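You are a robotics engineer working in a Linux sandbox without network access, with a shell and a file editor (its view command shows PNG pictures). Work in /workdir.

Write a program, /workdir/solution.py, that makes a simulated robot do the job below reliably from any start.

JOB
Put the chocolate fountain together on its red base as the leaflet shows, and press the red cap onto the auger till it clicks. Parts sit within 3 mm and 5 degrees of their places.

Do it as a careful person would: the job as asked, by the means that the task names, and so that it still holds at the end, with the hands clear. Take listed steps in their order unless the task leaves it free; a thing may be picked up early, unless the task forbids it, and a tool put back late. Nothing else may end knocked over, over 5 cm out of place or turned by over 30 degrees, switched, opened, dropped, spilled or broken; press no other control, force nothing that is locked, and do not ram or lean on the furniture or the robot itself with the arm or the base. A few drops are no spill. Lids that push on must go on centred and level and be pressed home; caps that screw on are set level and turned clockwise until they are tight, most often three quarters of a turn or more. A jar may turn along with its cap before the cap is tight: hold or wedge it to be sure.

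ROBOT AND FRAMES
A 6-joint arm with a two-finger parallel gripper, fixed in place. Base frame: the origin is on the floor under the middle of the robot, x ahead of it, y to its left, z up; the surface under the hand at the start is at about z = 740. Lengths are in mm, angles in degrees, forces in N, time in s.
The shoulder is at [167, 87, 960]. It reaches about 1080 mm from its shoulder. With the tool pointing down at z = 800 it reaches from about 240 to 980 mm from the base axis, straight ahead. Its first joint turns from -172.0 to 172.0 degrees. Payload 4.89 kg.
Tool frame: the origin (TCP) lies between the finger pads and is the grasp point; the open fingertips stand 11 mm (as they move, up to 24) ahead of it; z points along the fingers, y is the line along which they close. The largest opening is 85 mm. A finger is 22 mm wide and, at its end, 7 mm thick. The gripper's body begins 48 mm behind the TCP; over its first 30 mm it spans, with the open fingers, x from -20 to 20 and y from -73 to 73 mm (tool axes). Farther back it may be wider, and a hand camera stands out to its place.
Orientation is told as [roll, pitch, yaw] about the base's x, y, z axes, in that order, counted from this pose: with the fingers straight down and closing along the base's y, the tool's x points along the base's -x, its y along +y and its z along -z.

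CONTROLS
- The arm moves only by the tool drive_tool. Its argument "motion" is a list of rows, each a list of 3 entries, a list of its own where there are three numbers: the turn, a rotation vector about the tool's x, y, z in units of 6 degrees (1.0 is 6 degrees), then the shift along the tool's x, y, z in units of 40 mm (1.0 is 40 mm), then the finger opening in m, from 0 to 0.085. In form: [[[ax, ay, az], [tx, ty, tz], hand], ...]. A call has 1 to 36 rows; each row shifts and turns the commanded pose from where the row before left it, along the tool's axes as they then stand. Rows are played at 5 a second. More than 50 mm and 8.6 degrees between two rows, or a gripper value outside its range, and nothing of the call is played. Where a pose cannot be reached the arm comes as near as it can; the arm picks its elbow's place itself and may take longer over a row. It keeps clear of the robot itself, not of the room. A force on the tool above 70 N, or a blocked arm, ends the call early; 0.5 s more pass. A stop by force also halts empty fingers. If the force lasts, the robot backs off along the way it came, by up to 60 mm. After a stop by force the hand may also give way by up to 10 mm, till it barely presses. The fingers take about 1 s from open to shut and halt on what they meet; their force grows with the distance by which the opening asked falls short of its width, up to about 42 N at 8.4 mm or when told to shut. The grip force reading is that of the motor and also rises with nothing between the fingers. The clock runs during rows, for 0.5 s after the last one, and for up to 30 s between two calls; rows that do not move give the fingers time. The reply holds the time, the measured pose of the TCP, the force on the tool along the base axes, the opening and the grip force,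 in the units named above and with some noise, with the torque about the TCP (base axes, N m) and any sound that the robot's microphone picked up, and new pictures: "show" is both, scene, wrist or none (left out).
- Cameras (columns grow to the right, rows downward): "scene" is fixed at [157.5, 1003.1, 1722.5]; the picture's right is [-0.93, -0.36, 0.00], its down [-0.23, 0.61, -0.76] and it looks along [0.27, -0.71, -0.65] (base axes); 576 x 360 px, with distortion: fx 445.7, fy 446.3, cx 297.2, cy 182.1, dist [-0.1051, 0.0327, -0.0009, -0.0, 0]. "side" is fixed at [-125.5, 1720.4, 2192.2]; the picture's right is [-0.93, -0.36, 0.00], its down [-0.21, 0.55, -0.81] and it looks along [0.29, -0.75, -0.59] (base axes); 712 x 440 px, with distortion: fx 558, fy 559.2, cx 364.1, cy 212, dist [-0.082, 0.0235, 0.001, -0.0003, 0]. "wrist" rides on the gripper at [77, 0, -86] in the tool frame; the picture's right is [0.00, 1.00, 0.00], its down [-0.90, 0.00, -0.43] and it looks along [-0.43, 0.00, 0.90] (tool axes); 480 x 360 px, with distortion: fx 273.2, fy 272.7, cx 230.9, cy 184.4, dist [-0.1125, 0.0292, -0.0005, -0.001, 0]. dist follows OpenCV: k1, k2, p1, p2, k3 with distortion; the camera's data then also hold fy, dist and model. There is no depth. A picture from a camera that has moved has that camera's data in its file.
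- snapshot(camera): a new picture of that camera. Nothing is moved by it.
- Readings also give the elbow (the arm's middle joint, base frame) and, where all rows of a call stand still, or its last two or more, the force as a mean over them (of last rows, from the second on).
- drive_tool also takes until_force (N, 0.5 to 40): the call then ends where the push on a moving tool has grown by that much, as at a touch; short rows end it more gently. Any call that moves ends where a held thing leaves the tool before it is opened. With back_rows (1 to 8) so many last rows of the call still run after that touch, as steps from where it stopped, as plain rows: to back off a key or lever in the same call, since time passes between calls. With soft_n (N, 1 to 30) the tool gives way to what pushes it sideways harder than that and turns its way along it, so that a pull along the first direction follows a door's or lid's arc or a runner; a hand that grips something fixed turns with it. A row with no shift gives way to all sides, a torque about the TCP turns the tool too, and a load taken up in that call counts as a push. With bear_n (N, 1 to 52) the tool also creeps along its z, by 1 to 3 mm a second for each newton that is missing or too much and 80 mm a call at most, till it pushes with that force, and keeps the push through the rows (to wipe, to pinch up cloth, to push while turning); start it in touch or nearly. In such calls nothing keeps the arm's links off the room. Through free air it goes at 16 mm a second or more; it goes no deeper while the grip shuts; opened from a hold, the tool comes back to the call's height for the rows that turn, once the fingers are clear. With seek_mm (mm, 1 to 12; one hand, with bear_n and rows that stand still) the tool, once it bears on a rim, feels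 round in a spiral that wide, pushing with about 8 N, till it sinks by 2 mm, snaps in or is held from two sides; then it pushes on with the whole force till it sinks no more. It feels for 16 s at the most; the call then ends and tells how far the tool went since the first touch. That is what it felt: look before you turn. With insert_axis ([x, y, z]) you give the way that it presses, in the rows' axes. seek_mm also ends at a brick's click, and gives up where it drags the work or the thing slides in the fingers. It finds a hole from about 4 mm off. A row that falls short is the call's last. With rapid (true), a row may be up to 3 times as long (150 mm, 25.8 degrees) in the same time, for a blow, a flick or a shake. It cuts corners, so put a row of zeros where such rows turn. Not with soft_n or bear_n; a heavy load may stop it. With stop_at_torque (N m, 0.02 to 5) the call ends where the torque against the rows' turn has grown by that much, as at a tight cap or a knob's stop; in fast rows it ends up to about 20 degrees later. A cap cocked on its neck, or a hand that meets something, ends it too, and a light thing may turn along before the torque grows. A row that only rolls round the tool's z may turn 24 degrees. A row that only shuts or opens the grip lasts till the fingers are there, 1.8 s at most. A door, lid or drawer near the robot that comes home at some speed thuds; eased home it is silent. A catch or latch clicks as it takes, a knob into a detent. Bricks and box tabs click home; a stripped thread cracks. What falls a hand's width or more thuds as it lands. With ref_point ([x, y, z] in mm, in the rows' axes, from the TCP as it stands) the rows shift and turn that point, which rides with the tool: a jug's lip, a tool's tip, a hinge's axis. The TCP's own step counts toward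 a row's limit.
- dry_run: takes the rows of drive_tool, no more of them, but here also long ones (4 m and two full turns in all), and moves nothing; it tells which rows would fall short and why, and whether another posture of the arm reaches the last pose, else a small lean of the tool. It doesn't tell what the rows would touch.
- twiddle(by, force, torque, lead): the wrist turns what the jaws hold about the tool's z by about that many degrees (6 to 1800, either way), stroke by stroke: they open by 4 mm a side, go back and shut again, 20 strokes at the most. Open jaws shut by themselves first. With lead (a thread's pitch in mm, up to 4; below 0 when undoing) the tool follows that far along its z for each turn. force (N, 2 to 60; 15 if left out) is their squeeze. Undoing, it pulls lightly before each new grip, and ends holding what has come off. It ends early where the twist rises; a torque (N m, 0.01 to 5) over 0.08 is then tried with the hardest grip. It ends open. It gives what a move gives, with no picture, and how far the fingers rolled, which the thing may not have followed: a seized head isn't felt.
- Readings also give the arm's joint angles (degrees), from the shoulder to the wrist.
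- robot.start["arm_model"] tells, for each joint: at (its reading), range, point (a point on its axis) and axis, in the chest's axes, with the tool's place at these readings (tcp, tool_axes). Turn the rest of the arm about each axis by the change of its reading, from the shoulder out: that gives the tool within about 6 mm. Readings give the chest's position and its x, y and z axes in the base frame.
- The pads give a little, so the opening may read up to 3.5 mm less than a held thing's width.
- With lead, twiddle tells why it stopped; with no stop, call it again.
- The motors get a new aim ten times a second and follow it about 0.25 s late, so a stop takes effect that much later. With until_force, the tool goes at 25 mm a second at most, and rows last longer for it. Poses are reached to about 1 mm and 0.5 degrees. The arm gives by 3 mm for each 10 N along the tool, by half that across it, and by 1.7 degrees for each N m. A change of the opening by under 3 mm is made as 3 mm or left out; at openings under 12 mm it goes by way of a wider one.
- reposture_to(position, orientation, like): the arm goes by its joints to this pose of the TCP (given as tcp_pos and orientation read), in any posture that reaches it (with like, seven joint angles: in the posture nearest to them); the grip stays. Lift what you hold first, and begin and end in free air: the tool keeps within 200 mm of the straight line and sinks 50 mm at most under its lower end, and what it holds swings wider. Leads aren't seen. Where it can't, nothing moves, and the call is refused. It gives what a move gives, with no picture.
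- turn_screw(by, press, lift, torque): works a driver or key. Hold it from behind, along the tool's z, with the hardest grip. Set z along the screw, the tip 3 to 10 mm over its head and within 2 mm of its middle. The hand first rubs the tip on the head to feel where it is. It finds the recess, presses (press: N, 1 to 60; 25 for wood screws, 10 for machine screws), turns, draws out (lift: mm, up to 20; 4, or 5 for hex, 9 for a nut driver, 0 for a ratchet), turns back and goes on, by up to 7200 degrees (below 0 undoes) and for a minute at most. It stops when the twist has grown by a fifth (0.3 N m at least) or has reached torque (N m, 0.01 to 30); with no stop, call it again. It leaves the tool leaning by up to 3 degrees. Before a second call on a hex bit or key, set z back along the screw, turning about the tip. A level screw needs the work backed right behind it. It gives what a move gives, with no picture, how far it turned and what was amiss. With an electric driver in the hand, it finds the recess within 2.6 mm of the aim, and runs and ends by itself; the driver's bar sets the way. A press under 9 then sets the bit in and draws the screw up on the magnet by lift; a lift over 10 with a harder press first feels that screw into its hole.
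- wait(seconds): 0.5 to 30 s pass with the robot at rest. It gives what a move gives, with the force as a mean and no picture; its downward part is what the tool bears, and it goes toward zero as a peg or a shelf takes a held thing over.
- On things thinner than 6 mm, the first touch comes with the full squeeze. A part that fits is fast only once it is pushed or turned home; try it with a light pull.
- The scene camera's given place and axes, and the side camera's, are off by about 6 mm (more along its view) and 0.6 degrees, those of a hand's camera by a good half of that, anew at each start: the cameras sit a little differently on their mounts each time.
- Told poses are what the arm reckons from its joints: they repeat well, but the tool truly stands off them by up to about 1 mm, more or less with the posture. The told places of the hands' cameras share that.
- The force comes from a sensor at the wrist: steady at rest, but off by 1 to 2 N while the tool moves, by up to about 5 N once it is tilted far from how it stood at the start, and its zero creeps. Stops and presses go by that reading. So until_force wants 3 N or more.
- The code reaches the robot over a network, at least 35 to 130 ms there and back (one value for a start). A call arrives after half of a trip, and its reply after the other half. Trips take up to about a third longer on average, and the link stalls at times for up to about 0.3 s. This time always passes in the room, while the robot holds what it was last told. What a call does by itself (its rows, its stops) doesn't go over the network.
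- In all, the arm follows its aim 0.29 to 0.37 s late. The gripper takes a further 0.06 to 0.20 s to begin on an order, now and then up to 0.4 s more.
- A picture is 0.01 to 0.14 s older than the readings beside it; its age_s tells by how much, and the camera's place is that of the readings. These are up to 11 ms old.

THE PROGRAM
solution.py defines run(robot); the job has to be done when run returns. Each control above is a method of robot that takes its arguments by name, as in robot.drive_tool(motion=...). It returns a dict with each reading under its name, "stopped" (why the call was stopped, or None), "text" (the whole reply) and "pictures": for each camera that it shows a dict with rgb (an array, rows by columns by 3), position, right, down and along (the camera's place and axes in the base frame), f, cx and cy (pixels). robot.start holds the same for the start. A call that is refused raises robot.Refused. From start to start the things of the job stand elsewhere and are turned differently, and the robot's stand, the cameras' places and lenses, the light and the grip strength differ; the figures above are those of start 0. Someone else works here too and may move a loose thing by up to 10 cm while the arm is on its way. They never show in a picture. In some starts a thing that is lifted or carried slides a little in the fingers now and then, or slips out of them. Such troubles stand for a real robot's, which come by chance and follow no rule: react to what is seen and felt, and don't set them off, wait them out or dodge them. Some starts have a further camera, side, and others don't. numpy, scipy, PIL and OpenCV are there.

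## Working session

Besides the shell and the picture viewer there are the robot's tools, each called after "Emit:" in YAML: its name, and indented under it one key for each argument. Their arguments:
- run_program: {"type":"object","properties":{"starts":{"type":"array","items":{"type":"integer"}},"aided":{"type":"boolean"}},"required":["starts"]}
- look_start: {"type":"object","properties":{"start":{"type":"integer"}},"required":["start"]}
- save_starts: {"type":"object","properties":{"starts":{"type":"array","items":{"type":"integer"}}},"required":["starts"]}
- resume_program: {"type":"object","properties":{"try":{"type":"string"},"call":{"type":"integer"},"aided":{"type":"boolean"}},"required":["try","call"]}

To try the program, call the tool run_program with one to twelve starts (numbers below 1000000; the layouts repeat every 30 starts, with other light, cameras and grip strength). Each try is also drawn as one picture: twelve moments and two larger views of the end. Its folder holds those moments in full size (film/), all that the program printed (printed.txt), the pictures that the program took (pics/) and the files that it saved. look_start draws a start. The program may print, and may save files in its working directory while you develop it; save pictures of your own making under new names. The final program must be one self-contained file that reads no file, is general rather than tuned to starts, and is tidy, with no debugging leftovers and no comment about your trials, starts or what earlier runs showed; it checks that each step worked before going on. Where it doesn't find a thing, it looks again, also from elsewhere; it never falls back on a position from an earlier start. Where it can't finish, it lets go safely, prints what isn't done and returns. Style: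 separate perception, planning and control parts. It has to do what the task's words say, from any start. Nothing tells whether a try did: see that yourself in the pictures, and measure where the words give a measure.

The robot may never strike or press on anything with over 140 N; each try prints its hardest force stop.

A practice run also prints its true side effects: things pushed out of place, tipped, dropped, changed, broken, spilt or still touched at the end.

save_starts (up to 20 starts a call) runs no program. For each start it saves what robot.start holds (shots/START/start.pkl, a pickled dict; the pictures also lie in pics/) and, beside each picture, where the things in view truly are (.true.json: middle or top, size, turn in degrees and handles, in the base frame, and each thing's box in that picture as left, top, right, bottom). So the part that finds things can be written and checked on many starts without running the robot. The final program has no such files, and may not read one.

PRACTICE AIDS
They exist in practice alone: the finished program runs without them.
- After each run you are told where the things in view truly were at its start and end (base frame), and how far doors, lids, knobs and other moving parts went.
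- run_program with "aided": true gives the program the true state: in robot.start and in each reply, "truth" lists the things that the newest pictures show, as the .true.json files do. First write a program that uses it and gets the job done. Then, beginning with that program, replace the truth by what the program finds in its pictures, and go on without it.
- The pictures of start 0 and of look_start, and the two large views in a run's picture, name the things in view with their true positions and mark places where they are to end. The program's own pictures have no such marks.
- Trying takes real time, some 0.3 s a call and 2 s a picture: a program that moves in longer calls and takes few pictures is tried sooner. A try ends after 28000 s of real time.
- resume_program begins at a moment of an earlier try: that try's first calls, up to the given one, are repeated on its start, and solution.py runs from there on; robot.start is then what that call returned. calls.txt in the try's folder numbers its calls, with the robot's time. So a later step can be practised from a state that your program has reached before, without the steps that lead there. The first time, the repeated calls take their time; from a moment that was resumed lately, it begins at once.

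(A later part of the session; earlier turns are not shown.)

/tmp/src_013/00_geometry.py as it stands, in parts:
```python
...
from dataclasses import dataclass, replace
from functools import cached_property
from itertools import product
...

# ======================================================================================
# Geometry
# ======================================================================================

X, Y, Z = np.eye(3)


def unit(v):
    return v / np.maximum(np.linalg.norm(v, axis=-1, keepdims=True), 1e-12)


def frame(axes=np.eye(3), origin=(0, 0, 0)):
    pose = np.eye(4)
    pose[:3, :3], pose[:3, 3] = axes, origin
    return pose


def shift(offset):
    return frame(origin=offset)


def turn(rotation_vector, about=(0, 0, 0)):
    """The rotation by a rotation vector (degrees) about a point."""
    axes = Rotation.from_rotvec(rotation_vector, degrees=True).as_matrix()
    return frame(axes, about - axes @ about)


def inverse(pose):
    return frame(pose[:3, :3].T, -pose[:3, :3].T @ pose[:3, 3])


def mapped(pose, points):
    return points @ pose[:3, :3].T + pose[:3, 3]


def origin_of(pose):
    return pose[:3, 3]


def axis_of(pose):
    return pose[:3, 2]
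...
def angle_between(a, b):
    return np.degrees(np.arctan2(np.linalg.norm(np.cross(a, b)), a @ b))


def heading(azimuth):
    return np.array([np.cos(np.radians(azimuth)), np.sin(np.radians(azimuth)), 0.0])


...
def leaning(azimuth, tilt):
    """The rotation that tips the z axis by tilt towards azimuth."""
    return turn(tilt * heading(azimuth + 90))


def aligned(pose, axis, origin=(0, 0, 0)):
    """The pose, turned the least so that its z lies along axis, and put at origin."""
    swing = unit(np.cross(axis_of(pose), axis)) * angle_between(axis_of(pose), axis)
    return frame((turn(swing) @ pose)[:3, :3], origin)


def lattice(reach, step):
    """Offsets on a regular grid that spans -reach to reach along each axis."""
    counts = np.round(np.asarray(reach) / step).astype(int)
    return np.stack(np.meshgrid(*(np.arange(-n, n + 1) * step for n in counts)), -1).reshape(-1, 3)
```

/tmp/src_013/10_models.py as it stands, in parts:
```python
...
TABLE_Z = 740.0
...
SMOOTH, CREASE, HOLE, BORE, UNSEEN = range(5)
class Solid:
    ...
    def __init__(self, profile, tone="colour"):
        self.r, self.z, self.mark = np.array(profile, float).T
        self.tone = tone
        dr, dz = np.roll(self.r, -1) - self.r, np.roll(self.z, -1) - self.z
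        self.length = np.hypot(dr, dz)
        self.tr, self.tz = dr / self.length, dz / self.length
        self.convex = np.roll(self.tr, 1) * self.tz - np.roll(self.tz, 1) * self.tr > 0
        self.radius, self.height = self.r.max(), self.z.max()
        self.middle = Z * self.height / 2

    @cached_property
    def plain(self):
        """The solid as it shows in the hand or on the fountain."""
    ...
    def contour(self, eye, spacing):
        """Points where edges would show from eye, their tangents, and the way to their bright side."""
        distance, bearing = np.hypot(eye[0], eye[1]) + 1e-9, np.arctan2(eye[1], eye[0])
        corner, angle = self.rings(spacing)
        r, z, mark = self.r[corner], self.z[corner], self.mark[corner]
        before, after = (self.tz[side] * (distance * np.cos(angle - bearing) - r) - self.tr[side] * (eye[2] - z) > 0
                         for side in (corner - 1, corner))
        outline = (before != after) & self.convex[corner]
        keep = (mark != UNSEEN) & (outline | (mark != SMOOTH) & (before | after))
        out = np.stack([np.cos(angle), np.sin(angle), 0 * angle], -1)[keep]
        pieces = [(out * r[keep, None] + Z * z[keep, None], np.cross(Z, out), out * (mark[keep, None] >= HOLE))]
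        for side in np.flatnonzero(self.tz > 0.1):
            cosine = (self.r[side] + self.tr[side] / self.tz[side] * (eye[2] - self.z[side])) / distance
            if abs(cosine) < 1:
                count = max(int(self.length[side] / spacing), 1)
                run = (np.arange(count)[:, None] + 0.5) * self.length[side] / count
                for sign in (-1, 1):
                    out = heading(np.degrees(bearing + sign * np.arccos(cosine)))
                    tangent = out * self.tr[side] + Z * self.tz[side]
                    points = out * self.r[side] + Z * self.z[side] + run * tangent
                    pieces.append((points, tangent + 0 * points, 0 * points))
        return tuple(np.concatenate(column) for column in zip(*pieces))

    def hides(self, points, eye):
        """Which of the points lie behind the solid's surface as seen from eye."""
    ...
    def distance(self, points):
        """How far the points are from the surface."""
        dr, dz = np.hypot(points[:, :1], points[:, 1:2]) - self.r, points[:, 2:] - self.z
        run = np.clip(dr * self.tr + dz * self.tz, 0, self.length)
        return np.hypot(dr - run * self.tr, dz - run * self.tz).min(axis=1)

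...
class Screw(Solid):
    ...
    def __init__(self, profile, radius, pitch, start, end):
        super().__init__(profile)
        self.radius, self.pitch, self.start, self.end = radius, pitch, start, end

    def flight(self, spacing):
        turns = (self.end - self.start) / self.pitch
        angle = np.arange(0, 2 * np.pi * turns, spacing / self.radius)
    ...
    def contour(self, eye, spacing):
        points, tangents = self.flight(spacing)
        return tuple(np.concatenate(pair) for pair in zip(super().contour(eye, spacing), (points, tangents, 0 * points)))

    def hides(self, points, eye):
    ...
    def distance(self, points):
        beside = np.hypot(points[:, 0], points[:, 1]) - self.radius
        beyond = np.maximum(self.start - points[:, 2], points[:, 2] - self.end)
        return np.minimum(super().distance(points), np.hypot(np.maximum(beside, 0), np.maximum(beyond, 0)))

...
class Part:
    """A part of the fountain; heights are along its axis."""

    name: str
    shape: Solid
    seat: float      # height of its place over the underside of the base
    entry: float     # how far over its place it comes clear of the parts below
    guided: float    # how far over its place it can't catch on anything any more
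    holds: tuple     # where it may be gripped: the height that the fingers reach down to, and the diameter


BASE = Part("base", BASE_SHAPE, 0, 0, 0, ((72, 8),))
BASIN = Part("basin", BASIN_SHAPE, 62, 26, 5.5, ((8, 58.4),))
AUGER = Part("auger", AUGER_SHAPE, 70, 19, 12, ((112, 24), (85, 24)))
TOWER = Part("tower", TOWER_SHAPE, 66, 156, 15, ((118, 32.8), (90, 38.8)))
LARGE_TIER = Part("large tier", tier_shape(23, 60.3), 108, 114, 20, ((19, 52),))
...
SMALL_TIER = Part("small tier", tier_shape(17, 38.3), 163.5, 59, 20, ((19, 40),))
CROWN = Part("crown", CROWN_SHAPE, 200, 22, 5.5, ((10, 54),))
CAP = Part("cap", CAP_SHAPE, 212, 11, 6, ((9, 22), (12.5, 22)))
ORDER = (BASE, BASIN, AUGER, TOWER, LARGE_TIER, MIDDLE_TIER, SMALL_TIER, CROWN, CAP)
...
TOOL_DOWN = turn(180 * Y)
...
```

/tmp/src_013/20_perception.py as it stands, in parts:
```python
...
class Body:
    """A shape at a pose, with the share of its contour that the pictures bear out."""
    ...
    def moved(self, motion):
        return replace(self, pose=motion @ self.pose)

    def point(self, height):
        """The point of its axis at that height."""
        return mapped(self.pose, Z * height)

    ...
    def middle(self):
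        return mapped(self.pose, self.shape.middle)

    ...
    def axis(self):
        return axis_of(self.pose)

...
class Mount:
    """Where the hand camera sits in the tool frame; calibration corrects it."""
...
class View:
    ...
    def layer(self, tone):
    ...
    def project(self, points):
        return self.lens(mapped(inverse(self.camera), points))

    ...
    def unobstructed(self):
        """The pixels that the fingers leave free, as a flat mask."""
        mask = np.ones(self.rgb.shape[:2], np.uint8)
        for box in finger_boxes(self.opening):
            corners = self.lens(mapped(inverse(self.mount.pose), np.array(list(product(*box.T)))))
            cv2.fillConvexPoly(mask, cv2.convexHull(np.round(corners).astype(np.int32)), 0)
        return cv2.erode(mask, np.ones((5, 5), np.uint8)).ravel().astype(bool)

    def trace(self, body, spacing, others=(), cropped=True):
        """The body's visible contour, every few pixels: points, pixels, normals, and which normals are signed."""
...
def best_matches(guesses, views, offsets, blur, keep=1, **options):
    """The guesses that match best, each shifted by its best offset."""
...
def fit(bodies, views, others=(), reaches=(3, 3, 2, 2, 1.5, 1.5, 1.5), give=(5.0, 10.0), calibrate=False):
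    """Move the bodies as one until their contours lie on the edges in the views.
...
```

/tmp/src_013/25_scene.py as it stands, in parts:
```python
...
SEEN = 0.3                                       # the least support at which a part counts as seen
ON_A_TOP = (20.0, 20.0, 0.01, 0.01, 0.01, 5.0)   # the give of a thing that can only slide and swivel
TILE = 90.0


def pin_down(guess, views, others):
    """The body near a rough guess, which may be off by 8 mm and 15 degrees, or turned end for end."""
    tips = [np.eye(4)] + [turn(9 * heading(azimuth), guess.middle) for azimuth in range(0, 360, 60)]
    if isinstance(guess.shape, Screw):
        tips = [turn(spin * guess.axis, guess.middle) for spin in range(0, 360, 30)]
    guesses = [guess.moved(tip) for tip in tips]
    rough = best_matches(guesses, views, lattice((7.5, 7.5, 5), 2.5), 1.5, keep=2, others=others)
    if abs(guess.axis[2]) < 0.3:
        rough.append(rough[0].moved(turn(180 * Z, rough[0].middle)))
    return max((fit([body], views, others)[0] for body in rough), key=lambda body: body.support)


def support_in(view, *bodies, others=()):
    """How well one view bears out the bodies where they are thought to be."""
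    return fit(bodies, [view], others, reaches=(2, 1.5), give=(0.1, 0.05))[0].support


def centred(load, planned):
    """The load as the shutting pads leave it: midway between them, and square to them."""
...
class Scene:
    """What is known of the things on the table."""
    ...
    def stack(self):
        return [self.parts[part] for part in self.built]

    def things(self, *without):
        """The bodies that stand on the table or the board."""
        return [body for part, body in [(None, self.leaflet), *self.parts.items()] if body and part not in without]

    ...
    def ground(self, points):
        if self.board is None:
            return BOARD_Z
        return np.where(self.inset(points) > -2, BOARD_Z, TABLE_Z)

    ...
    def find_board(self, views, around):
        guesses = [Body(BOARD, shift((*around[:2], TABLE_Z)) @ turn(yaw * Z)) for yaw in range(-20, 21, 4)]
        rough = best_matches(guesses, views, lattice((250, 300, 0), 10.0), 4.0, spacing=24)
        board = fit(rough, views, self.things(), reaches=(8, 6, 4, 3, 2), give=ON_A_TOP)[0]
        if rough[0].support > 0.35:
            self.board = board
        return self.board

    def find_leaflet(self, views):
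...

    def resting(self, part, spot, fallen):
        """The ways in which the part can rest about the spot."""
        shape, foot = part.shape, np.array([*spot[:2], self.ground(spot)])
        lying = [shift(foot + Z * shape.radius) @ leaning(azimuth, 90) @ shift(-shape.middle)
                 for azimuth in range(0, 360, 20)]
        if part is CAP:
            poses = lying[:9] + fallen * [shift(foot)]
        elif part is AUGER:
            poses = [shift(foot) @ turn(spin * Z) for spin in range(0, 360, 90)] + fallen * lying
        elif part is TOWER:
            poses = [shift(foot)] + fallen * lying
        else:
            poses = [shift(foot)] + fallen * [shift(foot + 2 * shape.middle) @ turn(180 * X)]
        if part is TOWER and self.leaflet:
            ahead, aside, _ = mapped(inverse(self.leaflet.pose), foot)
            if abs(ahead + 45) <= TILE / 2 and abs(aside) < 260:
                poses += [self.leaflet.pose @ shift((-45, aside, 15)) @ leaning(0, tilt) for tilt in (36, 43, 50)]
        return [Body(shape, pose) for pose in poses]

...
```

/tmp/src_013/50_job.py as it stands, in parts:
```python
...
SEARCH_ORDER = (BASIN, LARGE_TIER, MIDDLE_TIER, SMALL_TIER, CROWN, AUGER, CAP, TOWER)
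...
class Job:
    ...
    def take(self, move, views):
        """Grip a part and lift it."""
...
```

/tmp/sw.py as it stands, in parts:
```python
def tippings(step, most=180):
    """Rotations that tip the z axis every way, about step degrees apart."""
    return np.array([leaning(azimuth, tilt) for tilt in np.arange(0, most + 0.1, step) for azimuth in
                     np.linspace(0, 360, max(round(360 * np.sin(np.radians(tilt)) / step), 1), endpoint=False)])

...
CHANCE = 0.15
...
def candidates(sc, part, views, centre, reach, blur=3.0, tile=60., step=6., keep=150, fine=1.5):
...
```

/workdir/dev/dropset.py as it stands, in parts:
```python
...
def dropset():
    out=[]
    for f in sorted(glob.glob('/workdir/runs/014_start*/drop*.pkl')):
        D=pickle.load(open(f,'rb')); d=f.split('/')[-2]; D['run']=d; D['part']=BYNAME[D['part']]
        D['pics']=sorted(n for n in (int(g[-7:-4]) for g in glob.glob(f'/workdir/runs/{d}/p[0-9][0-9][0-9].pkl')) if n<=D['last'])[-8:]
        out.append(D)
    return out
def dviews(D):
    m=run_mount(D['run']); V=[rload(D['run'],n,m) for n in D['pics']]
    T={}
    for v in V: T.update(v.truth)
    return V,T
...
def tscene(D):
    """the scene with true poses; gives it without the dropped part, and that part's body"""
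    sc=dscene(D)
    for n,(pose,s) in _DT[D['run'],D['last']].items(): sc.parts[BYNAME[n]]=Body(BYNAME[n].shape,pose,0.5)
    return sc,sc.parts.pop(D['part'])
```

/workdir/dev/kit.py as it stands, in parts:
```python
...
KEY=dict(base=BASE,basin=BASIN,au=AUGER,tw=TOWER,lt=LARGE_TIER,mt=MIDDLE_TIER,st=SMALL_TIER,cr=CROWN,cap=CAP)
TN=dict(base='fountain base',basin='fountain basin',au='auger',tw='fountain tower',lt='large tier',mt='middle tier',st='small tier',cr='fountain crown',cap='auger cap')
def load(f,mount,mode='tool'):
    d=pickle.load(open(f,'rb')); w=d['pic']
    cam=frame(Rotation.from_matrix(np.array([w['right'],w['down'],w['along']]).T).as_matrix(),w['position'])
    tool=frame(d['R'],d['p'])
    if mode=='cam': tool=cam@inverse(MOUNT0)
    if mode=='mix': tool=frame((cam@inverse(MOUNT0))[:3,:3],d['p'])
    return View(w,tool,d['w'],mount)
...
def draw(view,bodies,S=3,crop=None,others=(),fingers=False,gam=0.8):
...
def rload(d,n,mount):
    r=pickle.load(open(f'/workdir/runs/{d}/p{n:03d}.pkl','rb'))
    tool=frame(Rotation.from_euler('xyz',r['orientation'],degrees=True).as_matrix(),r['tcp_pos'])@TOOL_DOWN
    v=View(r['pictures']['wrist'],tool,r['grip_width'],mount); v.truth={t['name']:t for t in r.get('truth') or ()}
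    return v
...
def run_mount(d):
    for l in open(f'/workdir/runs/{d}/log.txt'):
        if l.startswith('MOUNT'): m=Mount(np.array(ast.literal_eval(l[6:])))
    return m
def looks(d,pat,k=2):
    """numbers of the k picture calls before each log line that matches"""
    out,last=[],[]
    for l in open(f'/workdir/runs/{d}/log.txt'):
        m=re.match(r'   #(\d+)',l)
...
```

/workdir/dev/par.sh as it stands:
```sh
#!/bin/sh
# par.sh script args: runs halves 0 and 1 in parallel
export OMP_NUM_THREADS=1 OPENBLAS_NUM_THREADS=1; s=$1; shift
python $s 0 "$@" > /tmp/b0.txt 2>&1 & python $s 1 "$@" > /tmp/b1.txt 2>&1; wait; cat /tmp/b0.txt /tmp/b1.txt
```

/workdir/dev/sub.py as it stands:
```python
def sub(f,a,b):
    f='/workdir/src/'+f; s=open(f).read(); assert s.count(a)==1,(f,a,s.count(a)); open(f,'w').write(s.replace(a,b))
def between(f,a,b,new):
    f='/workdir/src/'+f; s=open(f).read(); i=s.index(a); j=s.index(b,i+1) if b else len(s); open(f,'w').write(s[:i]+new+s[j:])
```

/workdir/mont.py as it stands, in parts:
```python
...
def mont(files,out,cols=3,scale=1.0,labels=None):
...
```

```bash
cd /workdir && cat > /tmp/c.py <<'E'
exec(open('/workdir/dev/dropset.py').read()); exec(open('/tmp/sw.py').read())
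evidence=evidence2;CHANCE=0.2
ims=[];lab=[]
for D in dropset():
    if (D['run'][9:],SHORT[D['part']]) in (('204','st'),('216','st'),('211','st'),('211','mt'),('204','cr'),('211','tw')):
        V,T=dviews(D); sc,tb=tscene(D); p=D['part']; known=sc.things(p)
        C=candidates(sc,p,V,tb.middle,(60,60),keep=40)[1]
        F=sorted([fit([b],V,known)[0] for b in C[:6]],key=lambda b:-b.support)
        print(D['run'],p.name,[(round(b.support,2),(b.middle-tb.middle).round(),round(angle_between(b.axis,tb.axis))) for b in F])
        W=sorted(V,key=lambda v:np.linalg.norm(v.project(tb.middle)-(240,160)))
        ims+=[draw(W[0],[tb],S=3,crop=50,others=known),draw(W[0],[F[0]],S=3,crop=50,others=known)]; lab+=['true','best']
m=run_mount('013_start0')
ns=looks('013_start0','inspect small tier')[-1][0]
for n in ns:
    v=rload('013_start0',n,m); b=Body(SMALL_TIER.shape,aligned(np.eye(4),unit(np.array([0.02,0.01,-1])),(763.4,-328.6,754.6))@shift(-15*Z))
    ims+=[draw(v,[b],S=2,crop=75)]; lab+=['close']
mont(ims,'v/a.png',4,1,lab)
E
python /tmp/c.py | sed 's/np.float64//g; s/array//g'
```

```text
014_start204 small tier [((0.34), ([ 0.,  0., -0.]), 4), ((0.18), ([40.,  8., 10.]), 112), ((0.17), ([41., 93., 21.]), 101), ((0.16), ([-4.,  2., 10.]), 146), ((0.15), ([53., 96., -1.]), 68), ((0.12), ([ 54., -59.,   7.]), 115)]
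014_start204 crown [((0.45), ([-1., -0.,  3.]), 10), ((0.39), ([ -2.,  -0., -12.]), 177), ((0.25), ([-140.,    4.,   76.]), 93), ((0.12), ([ 28., 185., 134.]), 127), ((0.11), ([ 39., 180., 119.]), 126), ((0.09), ([ -8., -23.,  22.]), 99)]
014_start211 tower [((0.34), ([-1.,  0.,  1.]), 1), ((0.24), ([ 69., -77.,  -5.]), 69), ((0.22), ([ 54., -89.,  10.]), 52), ((0.22), ([92., 66., 29.]), 134), ((0.2), ([ 48., -79.,   7.]), 86), ((0.2), ([ 46., -73.,  -0.]), 70)]
014_start211 middle tier [((0.38), ([-0., -0., -0.]), 2), ((0.14), ([-6., 25., 34.]), 98), ((0.13), ([-22.,  35.,  37.]), 68), ((0.11), ([-9., 23., 21.]), 22), ((0.1), ([-23.,   1.,   1.]), 176), ((0.1), ([-31.,  21.,  -7.]), 6)]
014_start211 small tier [((0.41), ([-0., -0.,  0.]), 1), ((0.18), ([ 26., -85.,  -9.]), 34), ((0.17), ([ -9., -66.,  -5.]), 55), ((0.12), ([  7., -89.,   1.]), 13), ((0.12), ([  7., -77.,  -5.]), 19), ((0.11), ([ 2., 21.,  4.]), 54)]
014_start216 small tier [((0.41), ([ 0.,  0., -1.]), 0), ((0.21), ([26., 35., -8.]), 23), ((0.21), ([64., 37., 10.]), 150), ((0.2), ([19., 10.,  3.]), 22), ((0.19), ([63., 52., 10.]), 149), ((0.11), ([54., 96.,  7.]), 156)]
```

View /workdir/v/a.png

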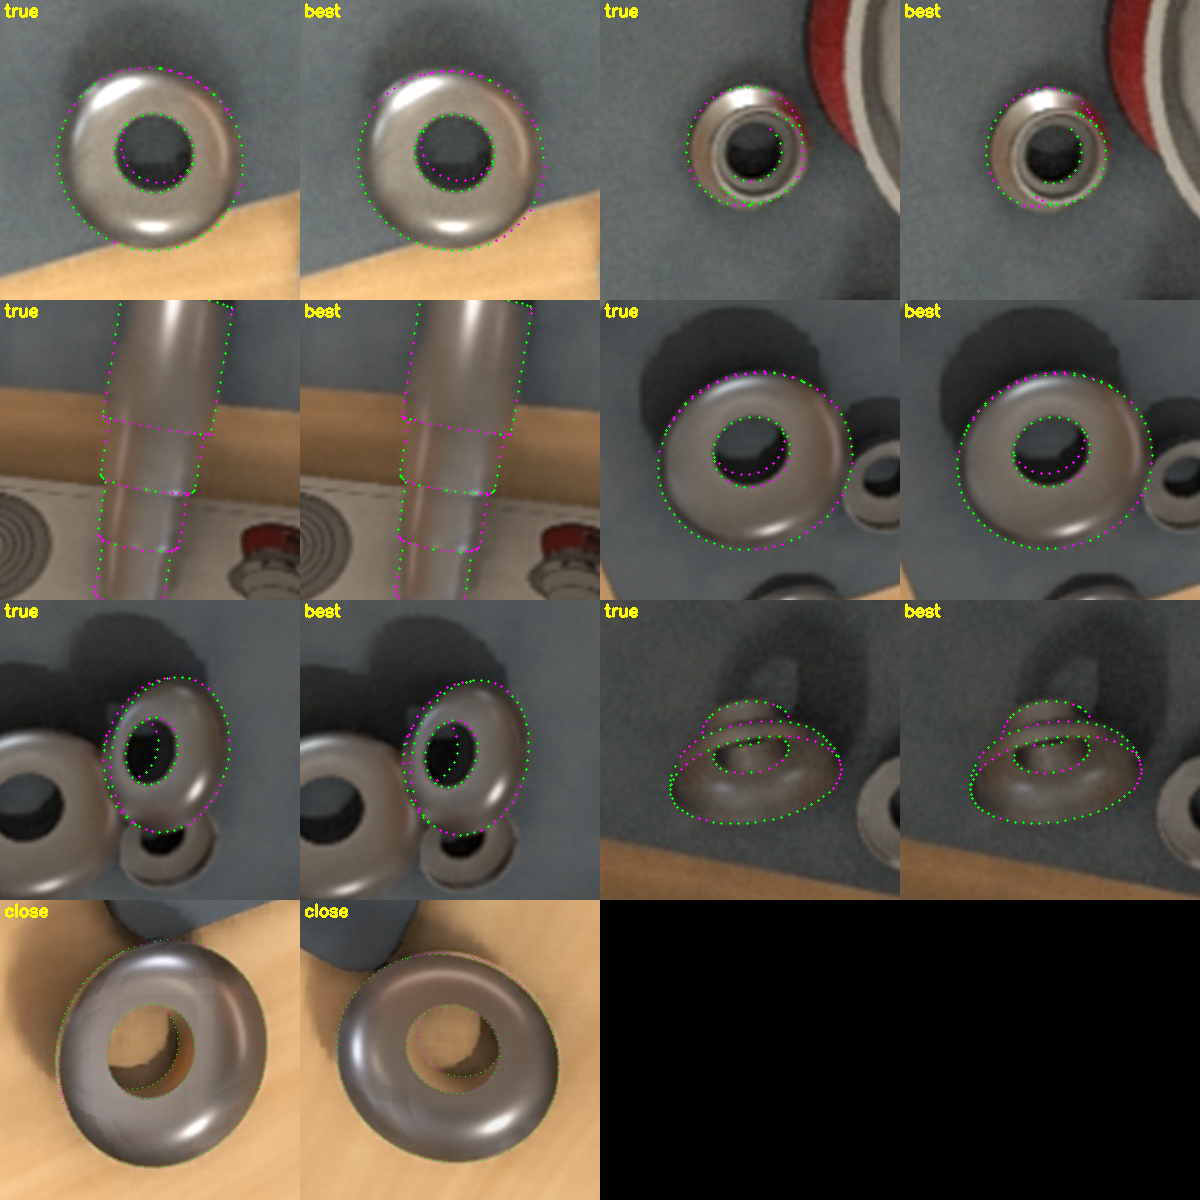

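```bash
cd /workdir && python - <<'E'
exec(open('/workdir/dev/sub.py').read())
sub('00_geometry.py','from functools import cached_property','from functools import cache, cached_property')
sub('00_geometry.py','def lattice(reach, step):','''def tippings(step, most=180.0):
    """Rotations that tip the z axis every way by up to most, about step apart."""
    counts = {tilt: round(360 * np.sin(np.radians(tilt)) / step) or 1 for tilt in np.arange(0, most + 0.1, step)}
    return np.array([leaning(360 * k / count, tilt) for tilt, count in counts.items() for k in range(count)])


def lattice(reach, step):''')
sub('10_models.py','''        keep = (mark != UNSEEN) & (outline | (mark != SMOOTH) & (before | after))
''','''        from_inside = (mark >= HOLE) & ((eye[2] - z) * (z - self.height / 2) < 0)
        keep = (mark != UNSEEN) & ~from_inside & (outline | (mark != SMOOTH) & (before | after))
''')
sub('10_models.py','''        self.middle = Z * self.height / 2

''','''        self.middle = Z * self.height / 2
        self.lookalikes = [turn(180 * X, self.middle)]    # motions that change little of its picture

''')
sub('10_models.py','''        self.radius, self.pitch, self.start, self.end = radius, pitch, start, end
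''','''        self.radius, self.pitch, self.start, self.end = radius, pitch, start, end
        self.lookalikes = [turn(flip * X, Z * (start + end) / 2) @ shift(laps * pitch * Z)
                           for flip in (0, 180) for laps in (-1, 0, 1) if flip or laps]
''')
sub('10_models.py','''    holds: tuple     # where it may be gripped: the height that the fingers reach down to, and the diameter
''','''    holds: tuple     # where it may be gripped: the height that the fingers reach down to, and the diameter
    tilt: float = 15.0    # by how much it may well lean before it is touched
''')
sub('10_models.py','((118, 32.8), (90, 38.8)))','((118, 32.8), (90, 38.8)), tilt=60)')
sub('10_models.py','((9, 22), (12.5, 22)))','((9, 22), (12.5, 22)), tilt=90)')
open('/workdir/src/22_search.py','w').write('''

# ======================================================================================
# Perception: sweeping the pictures for a shape in any pose
# ======================================================================================

ASPECTS = tippings(15)[:, :3, 2]    # the ways of looking at a shape for which its contour is tabulated
SAMPLES = 56                        # points of a tabulated contour
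SLANTS = 16                         # directions of an edge that are told apart
CHANCE = 0.2                        # how well an edge is matched by chance
MARGIN = 100                        # pixels added round a map of evidence


@cache
def contour_table(shape):
    """For each aspect: points of the shape's contour about its middle, their tangents and their bright sides."""
    table = []
    for way in ASPECTS:
        eye = shape.middle + 400 * way
        points, tangents, bright = shape.contour(eye, 2.0)
        shown = np.flatnonzero(~shape.hides(points, eye))
        run = np.cumsum(np.linalg.norm(np.cross(tangents[shown], way), axis=1))
        chosen = shown[np.searchsorted(run, (np.arange(SAMPLES) + 0.5) / SAMPLES * run[-1])]
        table.append([points[chosen] - shape.middle, tangents[chosen], bright[chosen]])
    return np.array(table)


class Evidence:
    """How much each pixel of a view speaks for an edge of each slant, given the bodies that are known."""

    def __init__(self, view, tone, known, blur):
        free = view.unobstructed.reshape(view.rgb.shape[:2])
        unexplained = free.astype(np.uint8)
        for body in known:
            for column, row in view.trace(body, 2.0, [other for other in known if other is not body])[1]:
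                cv2.circle(unexplained, (round(column), round(row)), 2, 0, -1)
        edges = view.layer(tone).edges
        strength = np.linalg.norm(edges[..., 2:], axis=-1) * unexplained
        cosines = unit(edges[..., 2:]) @ np.float32([heading(360 * k / SLANTS)[:2] for k in range(SLANTS)]).T
        agreement = np.dstack([np.maximum(2 * cosines ** 2 - 1, 0) ** 2, np.maximum(cosines, 0) ** 8])
        spread = cv2.GaussianBlur(agreement * strength[..., None], (0, 0), blur) * 2.5 * blur
        maps = np.round(100 * (np.minimum(spread, 1) - CHANCE) * free[..., None]).astype(np.int8)
        self.view, self.maps = view, np.pad(maps.transpose(2, 0, 1), [(0, 0), (MARGIN, MARGIN), (MARGIN, MARGIN)])

    def weigh(self, shape, axes, middles, offsets):
        """How much speaks for the shape in each pose (axes, middle), shifted by each of the offsets."""
        view, centre = self.view, middles.mean(0)
        if np.abs(view.project(centre) / view.centre - 1).max() > 1.3:
            return np.zeros((len(axes), len(offsets)))
        ways = np.einsum("nij,ni->nj", axes, origin_of(view.camera) - middles)
        contours = contour_table(shape)[(ways @ ASPECTS.T).argmax(1)] @ axes.transpose(0, 2, 1)[:, None]
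        points, tangents, bright = contours[:, 0] + middles[:, None], contours[:, 1], contours[:, 2]
        pixels = view.project(points)
        normals = (view.project(points + 0.1 * tangents) - pixels)[..., ::-1] * (1, -1)
        reversed_ = ((view.project(points + 0.1 * bright) - pixels) * normals).sum(-1) < 0
        slant = np.round((np.arctan2(normals[..., 1], normals[..., 0]) / (2 * np.pi) + reversed_ / 2) * SLANTS)
        _, rows, columns = self.maps.shape
        place = np.clip(np.round(pixels) + MARGIN, MARGIN / 2, np.array([columns, rows]) - MARGIN / 2 - 1)
        slide = np.clip(np.round(view.project(centre + offsets) - view.project(centre)), -MARGIN / 2, MARGIN / 2)
        index = (slant % SLANTS + SLANTS * bright.any(-1)) * rows * columns + place @ (1, columns)
        values = self.maps.ravel().take(index.astype(int)[..., None] + (slide @ (1, columns)).astype(int))
        return np.maximum(values.sum(1, np.int16), 0) / (100 * SAMPLES)


def likeliest(shape, evidence, axes, middles, offsets, keep):
    """The poses for which most speaks, as bodies."""
    scores = sum(each.weigh(shape, axes, middles, offsets) for each in evidence)
    return [Body(shape, frame(axes[k], middles[k] + offsets[scores[k].argmax()]) @ shift(-shape.middle), scores[k].max())
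            for k in np.argsort(-scores.max(1))[:keep]]


def distinct(bodies, keep):
    """The best supported of the bodies, without near repeats."""
    kept = []
    for body in sorted(bodies, key=lambda body: -body.support):
        if len(kept) < keep and all(np.linalg.norm(body.middle - other.middle) > 12 or body.axis @ other.axis < 0.9
                                    for other in kept):
            kept.append(body)
    return kept


def sweep(shape, tone, views, known, spots, tilt):
    """Bodies that may be the shape resting within a tile of the spots, leaning by up to tilt.

    Each comes with its support and with a merit that counts unexplained edges only.
    """
    step = 90 / max(np.ceil(np.hypot(shape.radius, shape.height / 2) / 10), 4)
    spins = (0, 120, 240) if isinstance(shape, Screw) else (0,)
    axes = np.concatenate([tippings(step, tilt) @ turn(spin * Z) for spin in spins])[:, :3, :3]
    heights = -((shape.skin - shape.middle) @ axes[:, 2].T).min(0)
    evidence, offsets = [Evidence(view, tone, known, 3.0) for view in views], lattice((TILE / 2, TILE / 2, 0), 6.0)
    rough = [body for spot in spots for body in likeliest(shape, evidence, axes, spot + Z * heights[:, None], offsets, 8)]

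    evidence, offsets = [Evidence(view, tone, known, 1.5) for view in views], lattice((7.5, 7.5, 10), 2.5)
    tips = tippings(step / 3, step * 2 / 3)[:, :3, :3]
    finer = [likeliest(shape, evidence, body.pose[:3, :3] @ tips, np.tile(body.middle, (len(tips), 1)), offsets, 1)[0]
             for body in distinct(rough, 150)]
    for guess in distinct(finer, 8):
        body = fit([guess], views, known)[0]
        weight = likeliest(shape, evidence, body.pose[None, :3, :3], body.middle[None], lattice((1, 1, 1), 1.0), 1)[0]
        yield body, body.support * weight.support
''')
sub('22_search.py','MARGIN = 100                        # pixels added round a map of evidence\n','MARGIN = 100                        # pixels added round a map of evidence\nTILE = 60.0                         # the side of the square that is swept at once\n')
sub('25_scene.py','TILE = 90.0\n','')
between('25_scene.py','def pin_down(','def support_in(','''def pin_down(guess, views, others):
    """The body near a rough guess, which may be off by 8 mm and 15 degrees; a fallen one also end for end."""
    tips = [np.eye(4)] + [turn(9 * heading(azimuth), guess.middle) for azimuth in range(0, 360, 60)]
    if isinstance(guess.shape, Screw):
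        tips = [turn(spin * guess.axis, guess.middle) for spin in range(0, 360, 30)]
    rough = best_matches([guess.moved(tip) for tip in tips], views, lattice((7.5, 7.5, 5), 2.5), 1.5, keep=2, others=others)
    best = best_fit(rough, views, others)
    if best.axis[2] < 0.9:
        alike = [replace(best, pose=best.pose @ motion) for motion in best.shape.lookalikes]
        best = best_fit([best, *alike], views, others)
    return best


def best_fit(guesses, views, others):
    return max((fit([guess], views, others)[0] for guess in guesses), key=lambda body: body.support)


''')
between('25_scene.py','    def resting(',None,'''    def can_rest(self, part, body):
        """Whether the body lies on the table, on the board or on some other thing."""
        skin = body.skin[::3]
        height = (skin[:, 2] - self.ground(skin)).min()
        above_table = skin[:, 2].min() - TABLE_Z
        borne = any(other.shape.distance(mapped(inverse(other.pose), skin)).min() < 4 for other in self.things(part, None))
        return min(above_table, height + 4) > -4 and (height < 4 or borne)

    def search(self, part, views, tilt=180.0):
        """Look for the part all over the table and on the fountain; tells whether it is there."""
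        self.parts.pop(part, None)
        spots = mapped(self.board.pose, lattice(SEARCH_REACH, TILE))
        spots[:, 2] = self.ground(spots)
        if len(self.built) > 1 and tilt > 90:
            tops = [self.stack[0].point(height) for height in np.arange(BASIN.seat + 9, self.built[-1].seat + 160, 18)]
            spots = np.concatenate([spots, *(top + lattice((TILE, TILE, 0), TILE) for top in tops if top[2] < 1000)])
        found = sweep(part.shape, "red" if part is CAP else part.shape.tone, views, self.things(), spots, tilt)
        found = [(merit, body) for body, merit in found if body.support > 0.7 * SEEN and self.can_rest(part, body)]
        if found:
            self.parts[part] = max(found, key=lambda pair: pair[0])[1]
        log('search', part.name, [(round(float(m), 2), round(float(b.support), 2), b.middle.round(), round(angle_between(b.axis, Z))) for m, b in sorted(found, key=lambda pair: -pair[0])[:3]])
        return bool(found)
''')
sub('25_scene.py','# the give of a thing that can only slide and swivel\n','# the give of a thing that can only slide and swivel\nSEARCH_REACH = (360, 600, 0)                     # how far from the board\'s middle things are looked for\n')
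E
cat > dev/t_drop.py <<'E'
exec(open('/workdir/dev/dropset.py').read())
kw={}; exec(sys.argv[2]) if len(sys.argv)>2 else 0
S=[D for D in dropset() if SHORT[D["part"]] in kw.get("only","au tw cr st mt lt cap").split() and (kw.get('all') or tscene(D)[1].axis[2]<0.985)][int(sys.argv[1])::2]
def log(*a): global LAST; LAST=a[2]
for D in S:
    V,T=dviews(D); p=D['part']; sc,tb=tscene(D); t0=time.time()
    sc.search(p,V); b=sc.parts.get(p)
    if b: b=pin_down(b,V,sc.things(p))
    ok=b and np.linalg.norm(b.middle-tb.middle)<5 and b.axis@tb.axis>0.97
    print(D['run'][9:],SHORT[p].ljust(3),'%3d'%angle_between(tb.axis,Z),'OK ' if ok else 'BAD',[(m,s,round(np.linalg.norm(c-tb.middle)),t) for m,s,c,t in LAST],'' if ok or not b else (b.middle-tb.middle,round(angle_between(b.axis,tb.axis))),'%.0fs'%(time.time()-t0),flush=True)
E
dev/par.sh dev/t_drop.py | sort -k2,2 -s
```

```text
201 au   10 OK  [(0.25, 0.33, 1, 11), (0.18, 0.26, 7, 168)]  37s
207 au   90 OK  [(0.17, 0.33, 2, 90)]  43s
208 au   90 OK  [(0.56, 0.42, 1, 91), (0.39, 0.38, 10, 90), (0.38, 0.33, 15, 89)]  48s
198 cap  89 OK  [(0.93, 0.6, 0, 90), (0.72, 0.47, 1, 82), (0.2, 0.31, 2, 145)]  8s
200 cap  89 OK  [(0.53, 0.39, 1, 87), (0.52, 0.38, 1, 86), (0.18, 0.23, 4, 64)]  7s
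205 cap  73 OK  [(0.43, 0.45, 1, 73), (0.25, 0.29, 2, 105)]  7s
201 cap  90 BAD []  6s
209 cap  89 BAD [(0.52, 0.5, 2, 79), (0.52, 0.49, 1, 88), (0.27, 0.31, 3, 9)] (array([-0.68, -1.5 , -0.33]), 168) 14s
216 cap  88 OK  [(0.91, 0.59, 1, 88), (0.71, 0.47, 1, 94), (0.08, 0.29, 233, 55)]  11s
201 cr   27 OK  [(0.94, 0.44, 1, 29), (0.6, 0.42, 260, 27), (0.3, 0.26, 9, 148)]  7s
202 cr  179 OK  [(1.16, 0.39, 3, 163), (0.5, 0.34, 97, 114)]  7s
198 cr   21 OK  [(1.26, 0.58, 0, 22), (0.73, 0.44, 10, 157), (0.65, 0.39, 10, 140)]  10s
200 cr  179 OK  [(1.64, 0.45, 1, 178), (0.6, 0.38, 149, 21)]  7s
204 cr  179 OK  [(0.79, 0.45, 3, 172), (0.51, 0.32, 229, 90)]  8s
205 cr  179 OK  [(1.79, 0.5, 0, 174), (0.88, 0.42, 168, 33)]  9s
200 lt   12 OK  [(0.81, 0.49, 1, 14), (0.3, 0.36, 295, 126)]  13s
201 lt   17 OK  [(0.78, 0.45, 1, 17), (0.21, 0.23, 14, 165), (0.18, 0.23, 202, 153)]  13s
204 mt  179 BAD [(0.24, 0.22, 408, 48), (0.19, 0.21, 412, 131)] (array([400.76,  92.4 ,  37.79]), 123) 12s
211 mt  179 OK  [(1.12, 0.48, 1, 177), (0.12, 0.24, 223, 99)]  20s
204 st  178 OK  [(1.3, 0.44, 1, 172), (0.46, 0.39, 169, 161)]  9s
208 st   28 OK  [(0.89, 0.56, 0, 28), (0.71, 0.57, 230, 147), (0.46, 0.39, 225, 159)]  10s
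211 st  154 OK  [(0.96, 0.49, 1, 154), (0.58, 0.54, 262, 128), (0.23, 0.22, 228, 75)]  8s
216 st  126 OK  [(0.67, 0.41, 1, 126), (0.51, 0.6, 170, 153), (0.21, 0.27, 162, 104)]  8s
198 tw   89 OK  [(0.61, 0.43, 1, 90), (0.25, 0.25, 305, 47), (0.18, 0.22, 4, 85)]  21s
201 tw   48 OK  [(0.51, 0.31, 1, 49)]  15s
205 tw   90 OK  [(0.4, 0.32, 0, 91), (0.25, 0.26, 344, 93)]  18s
207 tw   89 OK  [(0.42, 0.34, 1, 90)]  17s
211 tw   72 OK  [(0.44, 0.34, 2, 74)]  16s
200 tw   86 OK  [(0.39, 0.4, 0, 86), (0.23, 0.25, 294, 33), (0.19, 0.26, 307, 140)]  21s
216 tw   99 OK  [(0.32, 0.36, 0, 100), (0.16, 0.25, 161, 57)]  28s
```

```bash
cd /workdir && cat > /tmp/c.py <<'E'
exec(open('/workdir/dev/dropset.py').read())
S=[D for D in dropset() if SHORT[D["part"]] in "cr st mt cap".split() and tscene(D)[1].axis[2]<0.985][int(sys.argv[1])::2]
for D in S:
    V,T=dviews(D); p=D['part']; sc,tb=tscene(D); known=sc.things()
    spots = mapped(sc.board.pose, lattice(SEARCH_REACH, TILE)); spots[:, 2] = sc.ground(spots)
    for b,m in sweep(p.shape,'red' if p is CAP else 'colour',V,known,spots,180):
        if b.support>0.21 and sc.can_rest(p,b):
            d=[(o.shape.distance(mapped(inverse(o.pose),b.skin))<1.5).mean() for o in sc.things(p,None)]
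            vis=max(len(v.trace(b,3.,known)[0])/max(len(v.trace(b,3.,cropped=False)[0]),1) for v in V)
            e=np.linalg.norm(b.middle-tb.middle)
            if e>15 or (e<4 and b.axis@tb.axis>0.95): print('TRUE ' if e<4 else 'false',D['run'][9:],SHORT[p],'merit %.2f sup %.2f cross %.3f vis %.2f'%(m,b.support,max(d),vis))
E
dev/par.sh /tmp/c.py | sort
```

```text
TRUE  198 cap merit 0.93 sup 0.60 cross 0.000 vis 1.00
TRUE  198 cr merit 1.26 sup 0.58 cross 0.020 vis 1.00
TRUE  200 cap merit 0.53 sup 0.39 cross 0.000 vis 1.00
TRUE  200 cr merit 1.64 sup 0.45 cross 0.000 vis 1.00
TRUE  201 cr merit 0.94 sup 0.44 cross 0.056 vis 1.00
TRUE  202 cr merit 1.16 sup 0.39 cross 0.000 vis 1.00
TRUE  204 cr merit 0.79 sup 0.45 cross 0.000 vis 1.00
TRUE  204 st merit 1.30 sup 0.44 cross 0.000 vis 1.00
TRUE  205 cr merit 1.79 sup 0.50 cross 0.000 vis 1.00
TRUE  208 st merit 0.89 sup 0.56 cross 0.007 vis 1.00
TRUE  209 cap merit 0.52 sup 0.49 cross 0.000 vis 1.00
TRUE  211 mt merit 1.12 sup 0.48 cross 0.000 vis 1.00
TRUE  211 st merit 0.96 sup 0.49 cross 0.008 vis 1.00
TRUE  216 cap merit 0.91 sup 0.59 cross 0.000 vis 1.00
TRUE  216 st merit 0.67 sup 0.41 cross 0.000 vis 1.00
false 198 cap merit 0.09 sup 0.28 cross 0.000 vis 0.70
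false 200 cap merit 0.04 sup 0.40 cross 0.173 vis 0.26
false 200 cr merit 0.60 sup 0.38 cross 0.000 vis 0.27
false 201 cap merit 0.02 sup 0.34 cross 0.090 vis 0.70
false 201 cr merit 0.23 sup 0.22 cross 0.000 vis 1.00
false 201 cr merit 0.24 sup 0.21 cross 0.000 vis 0.37
false 201 cr merit 0.60 sup 0.42 cross 0.000 vis 0.25
false 202 cr merit 0.50 sup 0.34 cross 0.000 vis 0.64
false 204 cr merit 0.51 sup 0.32 cross 0.000 vis 0.67
false 204 mt merit 0.19 sup 0.21 cross 0.000 vis 1.00
false 204 mt merit 0.24 sup 0.22 cross 0.010 vis 1.00
false 204 st merit 0.46 sup 0.39 cross 0.000 vis 0.31
false 205 cr merit 0.88 sup 0.42 cross 0.000 vis 0.39
false 208 st merit 0.16 sup 0.23 cross 0.000 vis 1.00
false 208 st merit 0.46 sup 0.39 cross 0.000 vis 0.43
false 208 st merit 0.71 sup 0.57 cross 0.000 vis 0.30
false 211 mt merit 0.12 sup 0.24 cross 0.000 vis 1.00
false 211 st merit 0.23 sup 0.22 cross 0.000 vis 0.79
false 211 st merit 0.58 sup 0.54 cross 0.000 vis 0.31
false 216 cap merit 0.04 sup 0.23 cross 0.000 vis 0.92
false 216 cap merit 0.04 sup 0.38 cross 0.160 vis 0.28
false 216 cap merit 0.08 sup 0.29 cross 0.122 vis 0.19
false 216 st merit 0.16 sup 0.23 cross 0.000 vis 0.84
false 216 st merit 0.21 sup 0.27 cross 0.000 vis 0.85
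false 216 st merit 0.51 sup 0.60 cross 0.000 vis 0.28
```

```bash
cd /workdir && python - <<'E'
exec(open('/workdir/dev/sub.py').read())
sub('22_search.py','''        weight = likeliest(shape, evidence, body.pose[None, :3, :3], body.middle[None], lattice((1, 1, 1), 1.0), 1)[0]
        yield body, body.support * weight.support
''','''        shown = max(len(view.trace(body, 3.0, known)[0]) / (len(view.trace(body, 3.0, cropped=False)[0]) + 1) for view in views)
        weight = likeliest(shape, evidence, body.pose[None, :3, :3], body.middle[None], lattice((1, 1, 1), 1.0), 1)[0]
        yield replace(body, support=shown * body.support), shown * body.support * weight.support
''')
E
cat > dev/t_survey.py <<'E'
exec(open('/workdir/dev/kit.py').read())
def log(*a): global LAST; LAST=a[2]
R={}
for d in sorted(glob.glob('/workdir/runs/01[1-4]_start*')): R[int(d.split('start')[1])%30]=d.split('/')[-1]
for s in sorted(R)[int(sys.argv[1])::2]:
    d=R[s]; ns=looks(d,'search base',6)[0][0]; m=run_mount(d)
    r=pickle.load(open(f'/workdir/runs/{d}/p{ns[0]:03d}.pkl','rb')); w=r['pictures']['wrist']
    tool=frame(Rotation.from_euler('xyz',r['orientation'],degrees=True).as_matrix(),r['tcp_pos'])@TOOL_DOWN
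    m0=Mount(inverse(tool)@frame(Rotation.from_matrix(np.array([w['right'],w['down'],w['along']]).T).as_matrix(),w['position']))
    V=[rload(d,n,m0) for n in ns]; T={}
    for v in V: T.update(v.truth)
    sc=Scene(); t0=time.time(); sc.find_board(V,np.array(T['dark draining board']['centre'])); sc.find_leaflet(V)
    out=f'{s:2d}'
    for p in (BASE,)+SEARCH_ORDER:
        sc.search(p,V,p.tilt); k=[k for k in KEY if KEY[k] is p][0]; t=T[TN[k]]; b=sc.parts.get(p)
        if p is BASE:
            m0.pose=m.pose; sc.find_board(V,sc.board.middle); sc.find_leaflet(V)
            if b: sc.parts[p]=fit([b],V,sc.things(p))[0]
        e=np.linalg.norm(b.middle-t['centre']) if b else 999
        ok=e<(9 if p is BASE else 5) and abs(angle_between(b.axis,Z)-t['tilt'])<12
        far=[x for x in LAST if np.linalg.norm(x[2]-t['centre'])>20]
        out+=f' {k} {b.support if b else 0:.2f}'+('' if ok else f' BAD({e:.0f},{t["tilt"]})')+(f'<{far[0][0]/LAST[0][0]:.1f}>' if far else '')
    print(out,'%.0fs'%(time.time()-t0),flush=True)
E
dev/par.sh dev/t_survey.py | sort -n
```

```text
    sc.search(p,V,p.tilt); k=[k for k in KEY if KEY[k] is p][0]; t=T[TN[k]]; b=sc.parts.get(p)
    sc.search(p,V,p.tilt); k=[k for k in KEY if KEY[k] is p][0]; t=T[TN[k]]; b=sc.parts.get(p)
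    ~~~~~~~~~^^^^^^^^^^^^
    ~~~~~~~~~^^^^^^^^^^^^
  File "/workdir/dev/t_survey.py", line 15, in <module>
  File "/workdir/dev/t_survey.py", line 15, in <module>
  File "<string>", line 626, in contour_table
  File "<string>", line 626, in contour_table
  File "<string>", line 654, in weigh
  File "<string>", line 654, in weigh
  File "<string>", line 670, in <genexpr>
  File "<string>", line 670, in <genexpr>
  File "<string>", line 670, in likeliest
  File "<string>", line 670, in likeliest
  File "<string>", line 695, in sweep
  File "<string>", line 695, in sweep
  File "<string>", line 874, in search
  File "<string>", line 874, in search
IndexError: index -1 is out of bounds for axis 0 with size 0
IndexError: index -1 is out of bounds for axis 0 with size 0
Traceback (most recent call last):
Traceback (most recent call last):
```

```bash
cd /workdir && python - <<'E'
exec(open('/workdir/dev/sub.py').read())
between('22_search.py','    table = []\n','class Evidence','''    table = np.zeros((len(ASPECTS), 3, SAMPLES, 3))
    for entry, way in zip(table, ASPECTS):
        eye = shape.middle + 400 * way
        points, tangents, bright = shape.contour(eye, 2.0)
        run = np.cumsum(np.linalg.norm(np.cross(tangents, way), axis=1) * ~shape.hides(points, eye))
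        if run.any():
            chosen = np.searchsorted(run, (np.arange(SAMPLES) + 0.5) / SAMPLES * run[-1])
            entry[:] = points[chosen] - shape.middle, tangents[chosen], bright[chosen]
    return table


''')
E
dev/par.sh dev/t_survey.py | sort -n
```

```text
Still running in the background as job /tmp/bash_jobs.1000/fff08ad96bab (pid 5515).
```

```bash
sleep 45; cat /tmp/b0.txt /tmp/b1.txt | sort -n
```

```text
 0 base 0.71 basin 0.71 lt 0.48<0.3> mt 0.53 st 0.51 cr 0.48 au 0.00 BAD(999,0) cap 0.37 tw 0.42 58s
 1 base 0.60 basin 0.72 lt 0.25 BAD(163,6)<1.0> mt 0.28 BAD(164,0)<1.0> st 0.53 cr 0.51 au 0.00 BAD(999,0) cap 0.37 tw 0.37 56s
 2 base 0.22 basin 0.80 lt 0.49 mt 0.59 st 0.54 cr 0.56 au 0.00 BAD(999,0) cap 0.52 tw 0.47 56s
 3 base 0.64 basin 0.45 lt 0.41 mt 0.31<0.2> st 0.37 cr 0.34 au 0.31 cap 0.22 tw 0.23 56s
 4 base 0.00 BAD(999,0) basin 0.70 lt 0.53<0.3> mt 0.49 st 0.46 cr 0.50 au 0.44 cap 0.34 tw 0.35 54s
 5 base 0.00 BAD(999,0) basin 0.76 lt 0.55<0.3> mt 0.56 st 0.54 cr 0.53 au 0.50 cap 0.38 tw 0.43 56s
 6 base 0.60 basin 0.67 lt 0.47<0.3> mt 0.50<0.3> st 0.44 cr 0.47 au 0.57 cap 0.49 tw 0.43 52s
 7 base 0.58 basin 0.56 lt 0.42<0.3> mt 0.47<0.4> st 0.41 cr 0.44 au 0.41 cap 0.28 tw 0.37 52s
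 8 base 0.46 basin 0.61 lt 0.24 BAD(233,6)<1.0> mt 0.24 BAD(155,0)<1.0> st 0.00 BAD(999,0) cr 0.47 au 0.44 cap 0.40 tw 0.43 58s
 9 base 0.69 basin 0.70 lt 0.52<0.3> mt 0.56<0.4> st 0.48 cr 0.56 au 0.00 BAD(999,0) cap 0.41 tw 0.43 54s
10 base 0.59 basin 0.69 lt 0.43 mt 0.41 st 0.47 cr 0.47 au 0.47 cap 0.34 tw 0.33 51s
11 base 0.00 BAD(999,7) basin 0.71 lt 0.55<0.2> mt 0.57<0.2> st 0.51 cr 0.54 au 0.21 BAD(252,0)<1.0> cap 0.26 tw 0.37 53s
12 base 0.61 basin 0.60 lt 0.51<0.2> mt 0.47<0.2> st 0.46 cr 0.47 au 0.42 cap 0.37 tw 0.43 57s
13 base 0.56 basin 0.62 lt 0.46<0.3> mt 0.44 st 0.47 cr 0.51 au 0.42 cap 0.45 tw 0.34 58s
14 base 0.68 basin 0.72 lt 0.52<0.2> mt 0.50<0.3> st 0.48 cr 0.45 au 0.47 cap 0.50 tw 0.36 58s
15 base 0.72 basin 0.80 lt 0.52<0.3> mt 0.61 st 0.55 cr 0.57 au 0.60 cap 0.58 tw 0.48 55s
16 base 0.66 basin 0.67 lt 0.49<0.3> mt 0.45<0.4> st 0.44 cr 0.48 au 0.50 cap 0.42 tw 0.35 53s
17 base 0.62 basin 0.67 lt 0.48 mt 0.42<0.3> st 0.42 cr 0.42 au 0.00 BAD(999,0) cap 0.30 tw 0.35 55s
18 base 0.56 basin 0.82 lt 0.48<0.3> mt 0.54<0.3> st 0.54 cr 0.53 au 0.56 cap 0.54 tw 0.52 54s
19 base 0.63 basin 0.74 lt 0.53 BAD(6,7)<0.2> mt 0.54<0.1> st 0.49 cr 0.51 au 0.50 cap 0.47 tw 0.48 58s
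20 base 0.70 basin 0.72 lt 0.55<0.2> mt 0.50 st 0.53 cr 0.47 au 0.48 cap 0.37 tw 0.41 59s
21 base 0.00 BAD(999,0) basin 0.59 lt 0.44<0.3> mt 0.40 st 0.36 cr 0.40 au 0.41 cap 0.27 tw 0.28 52s
```

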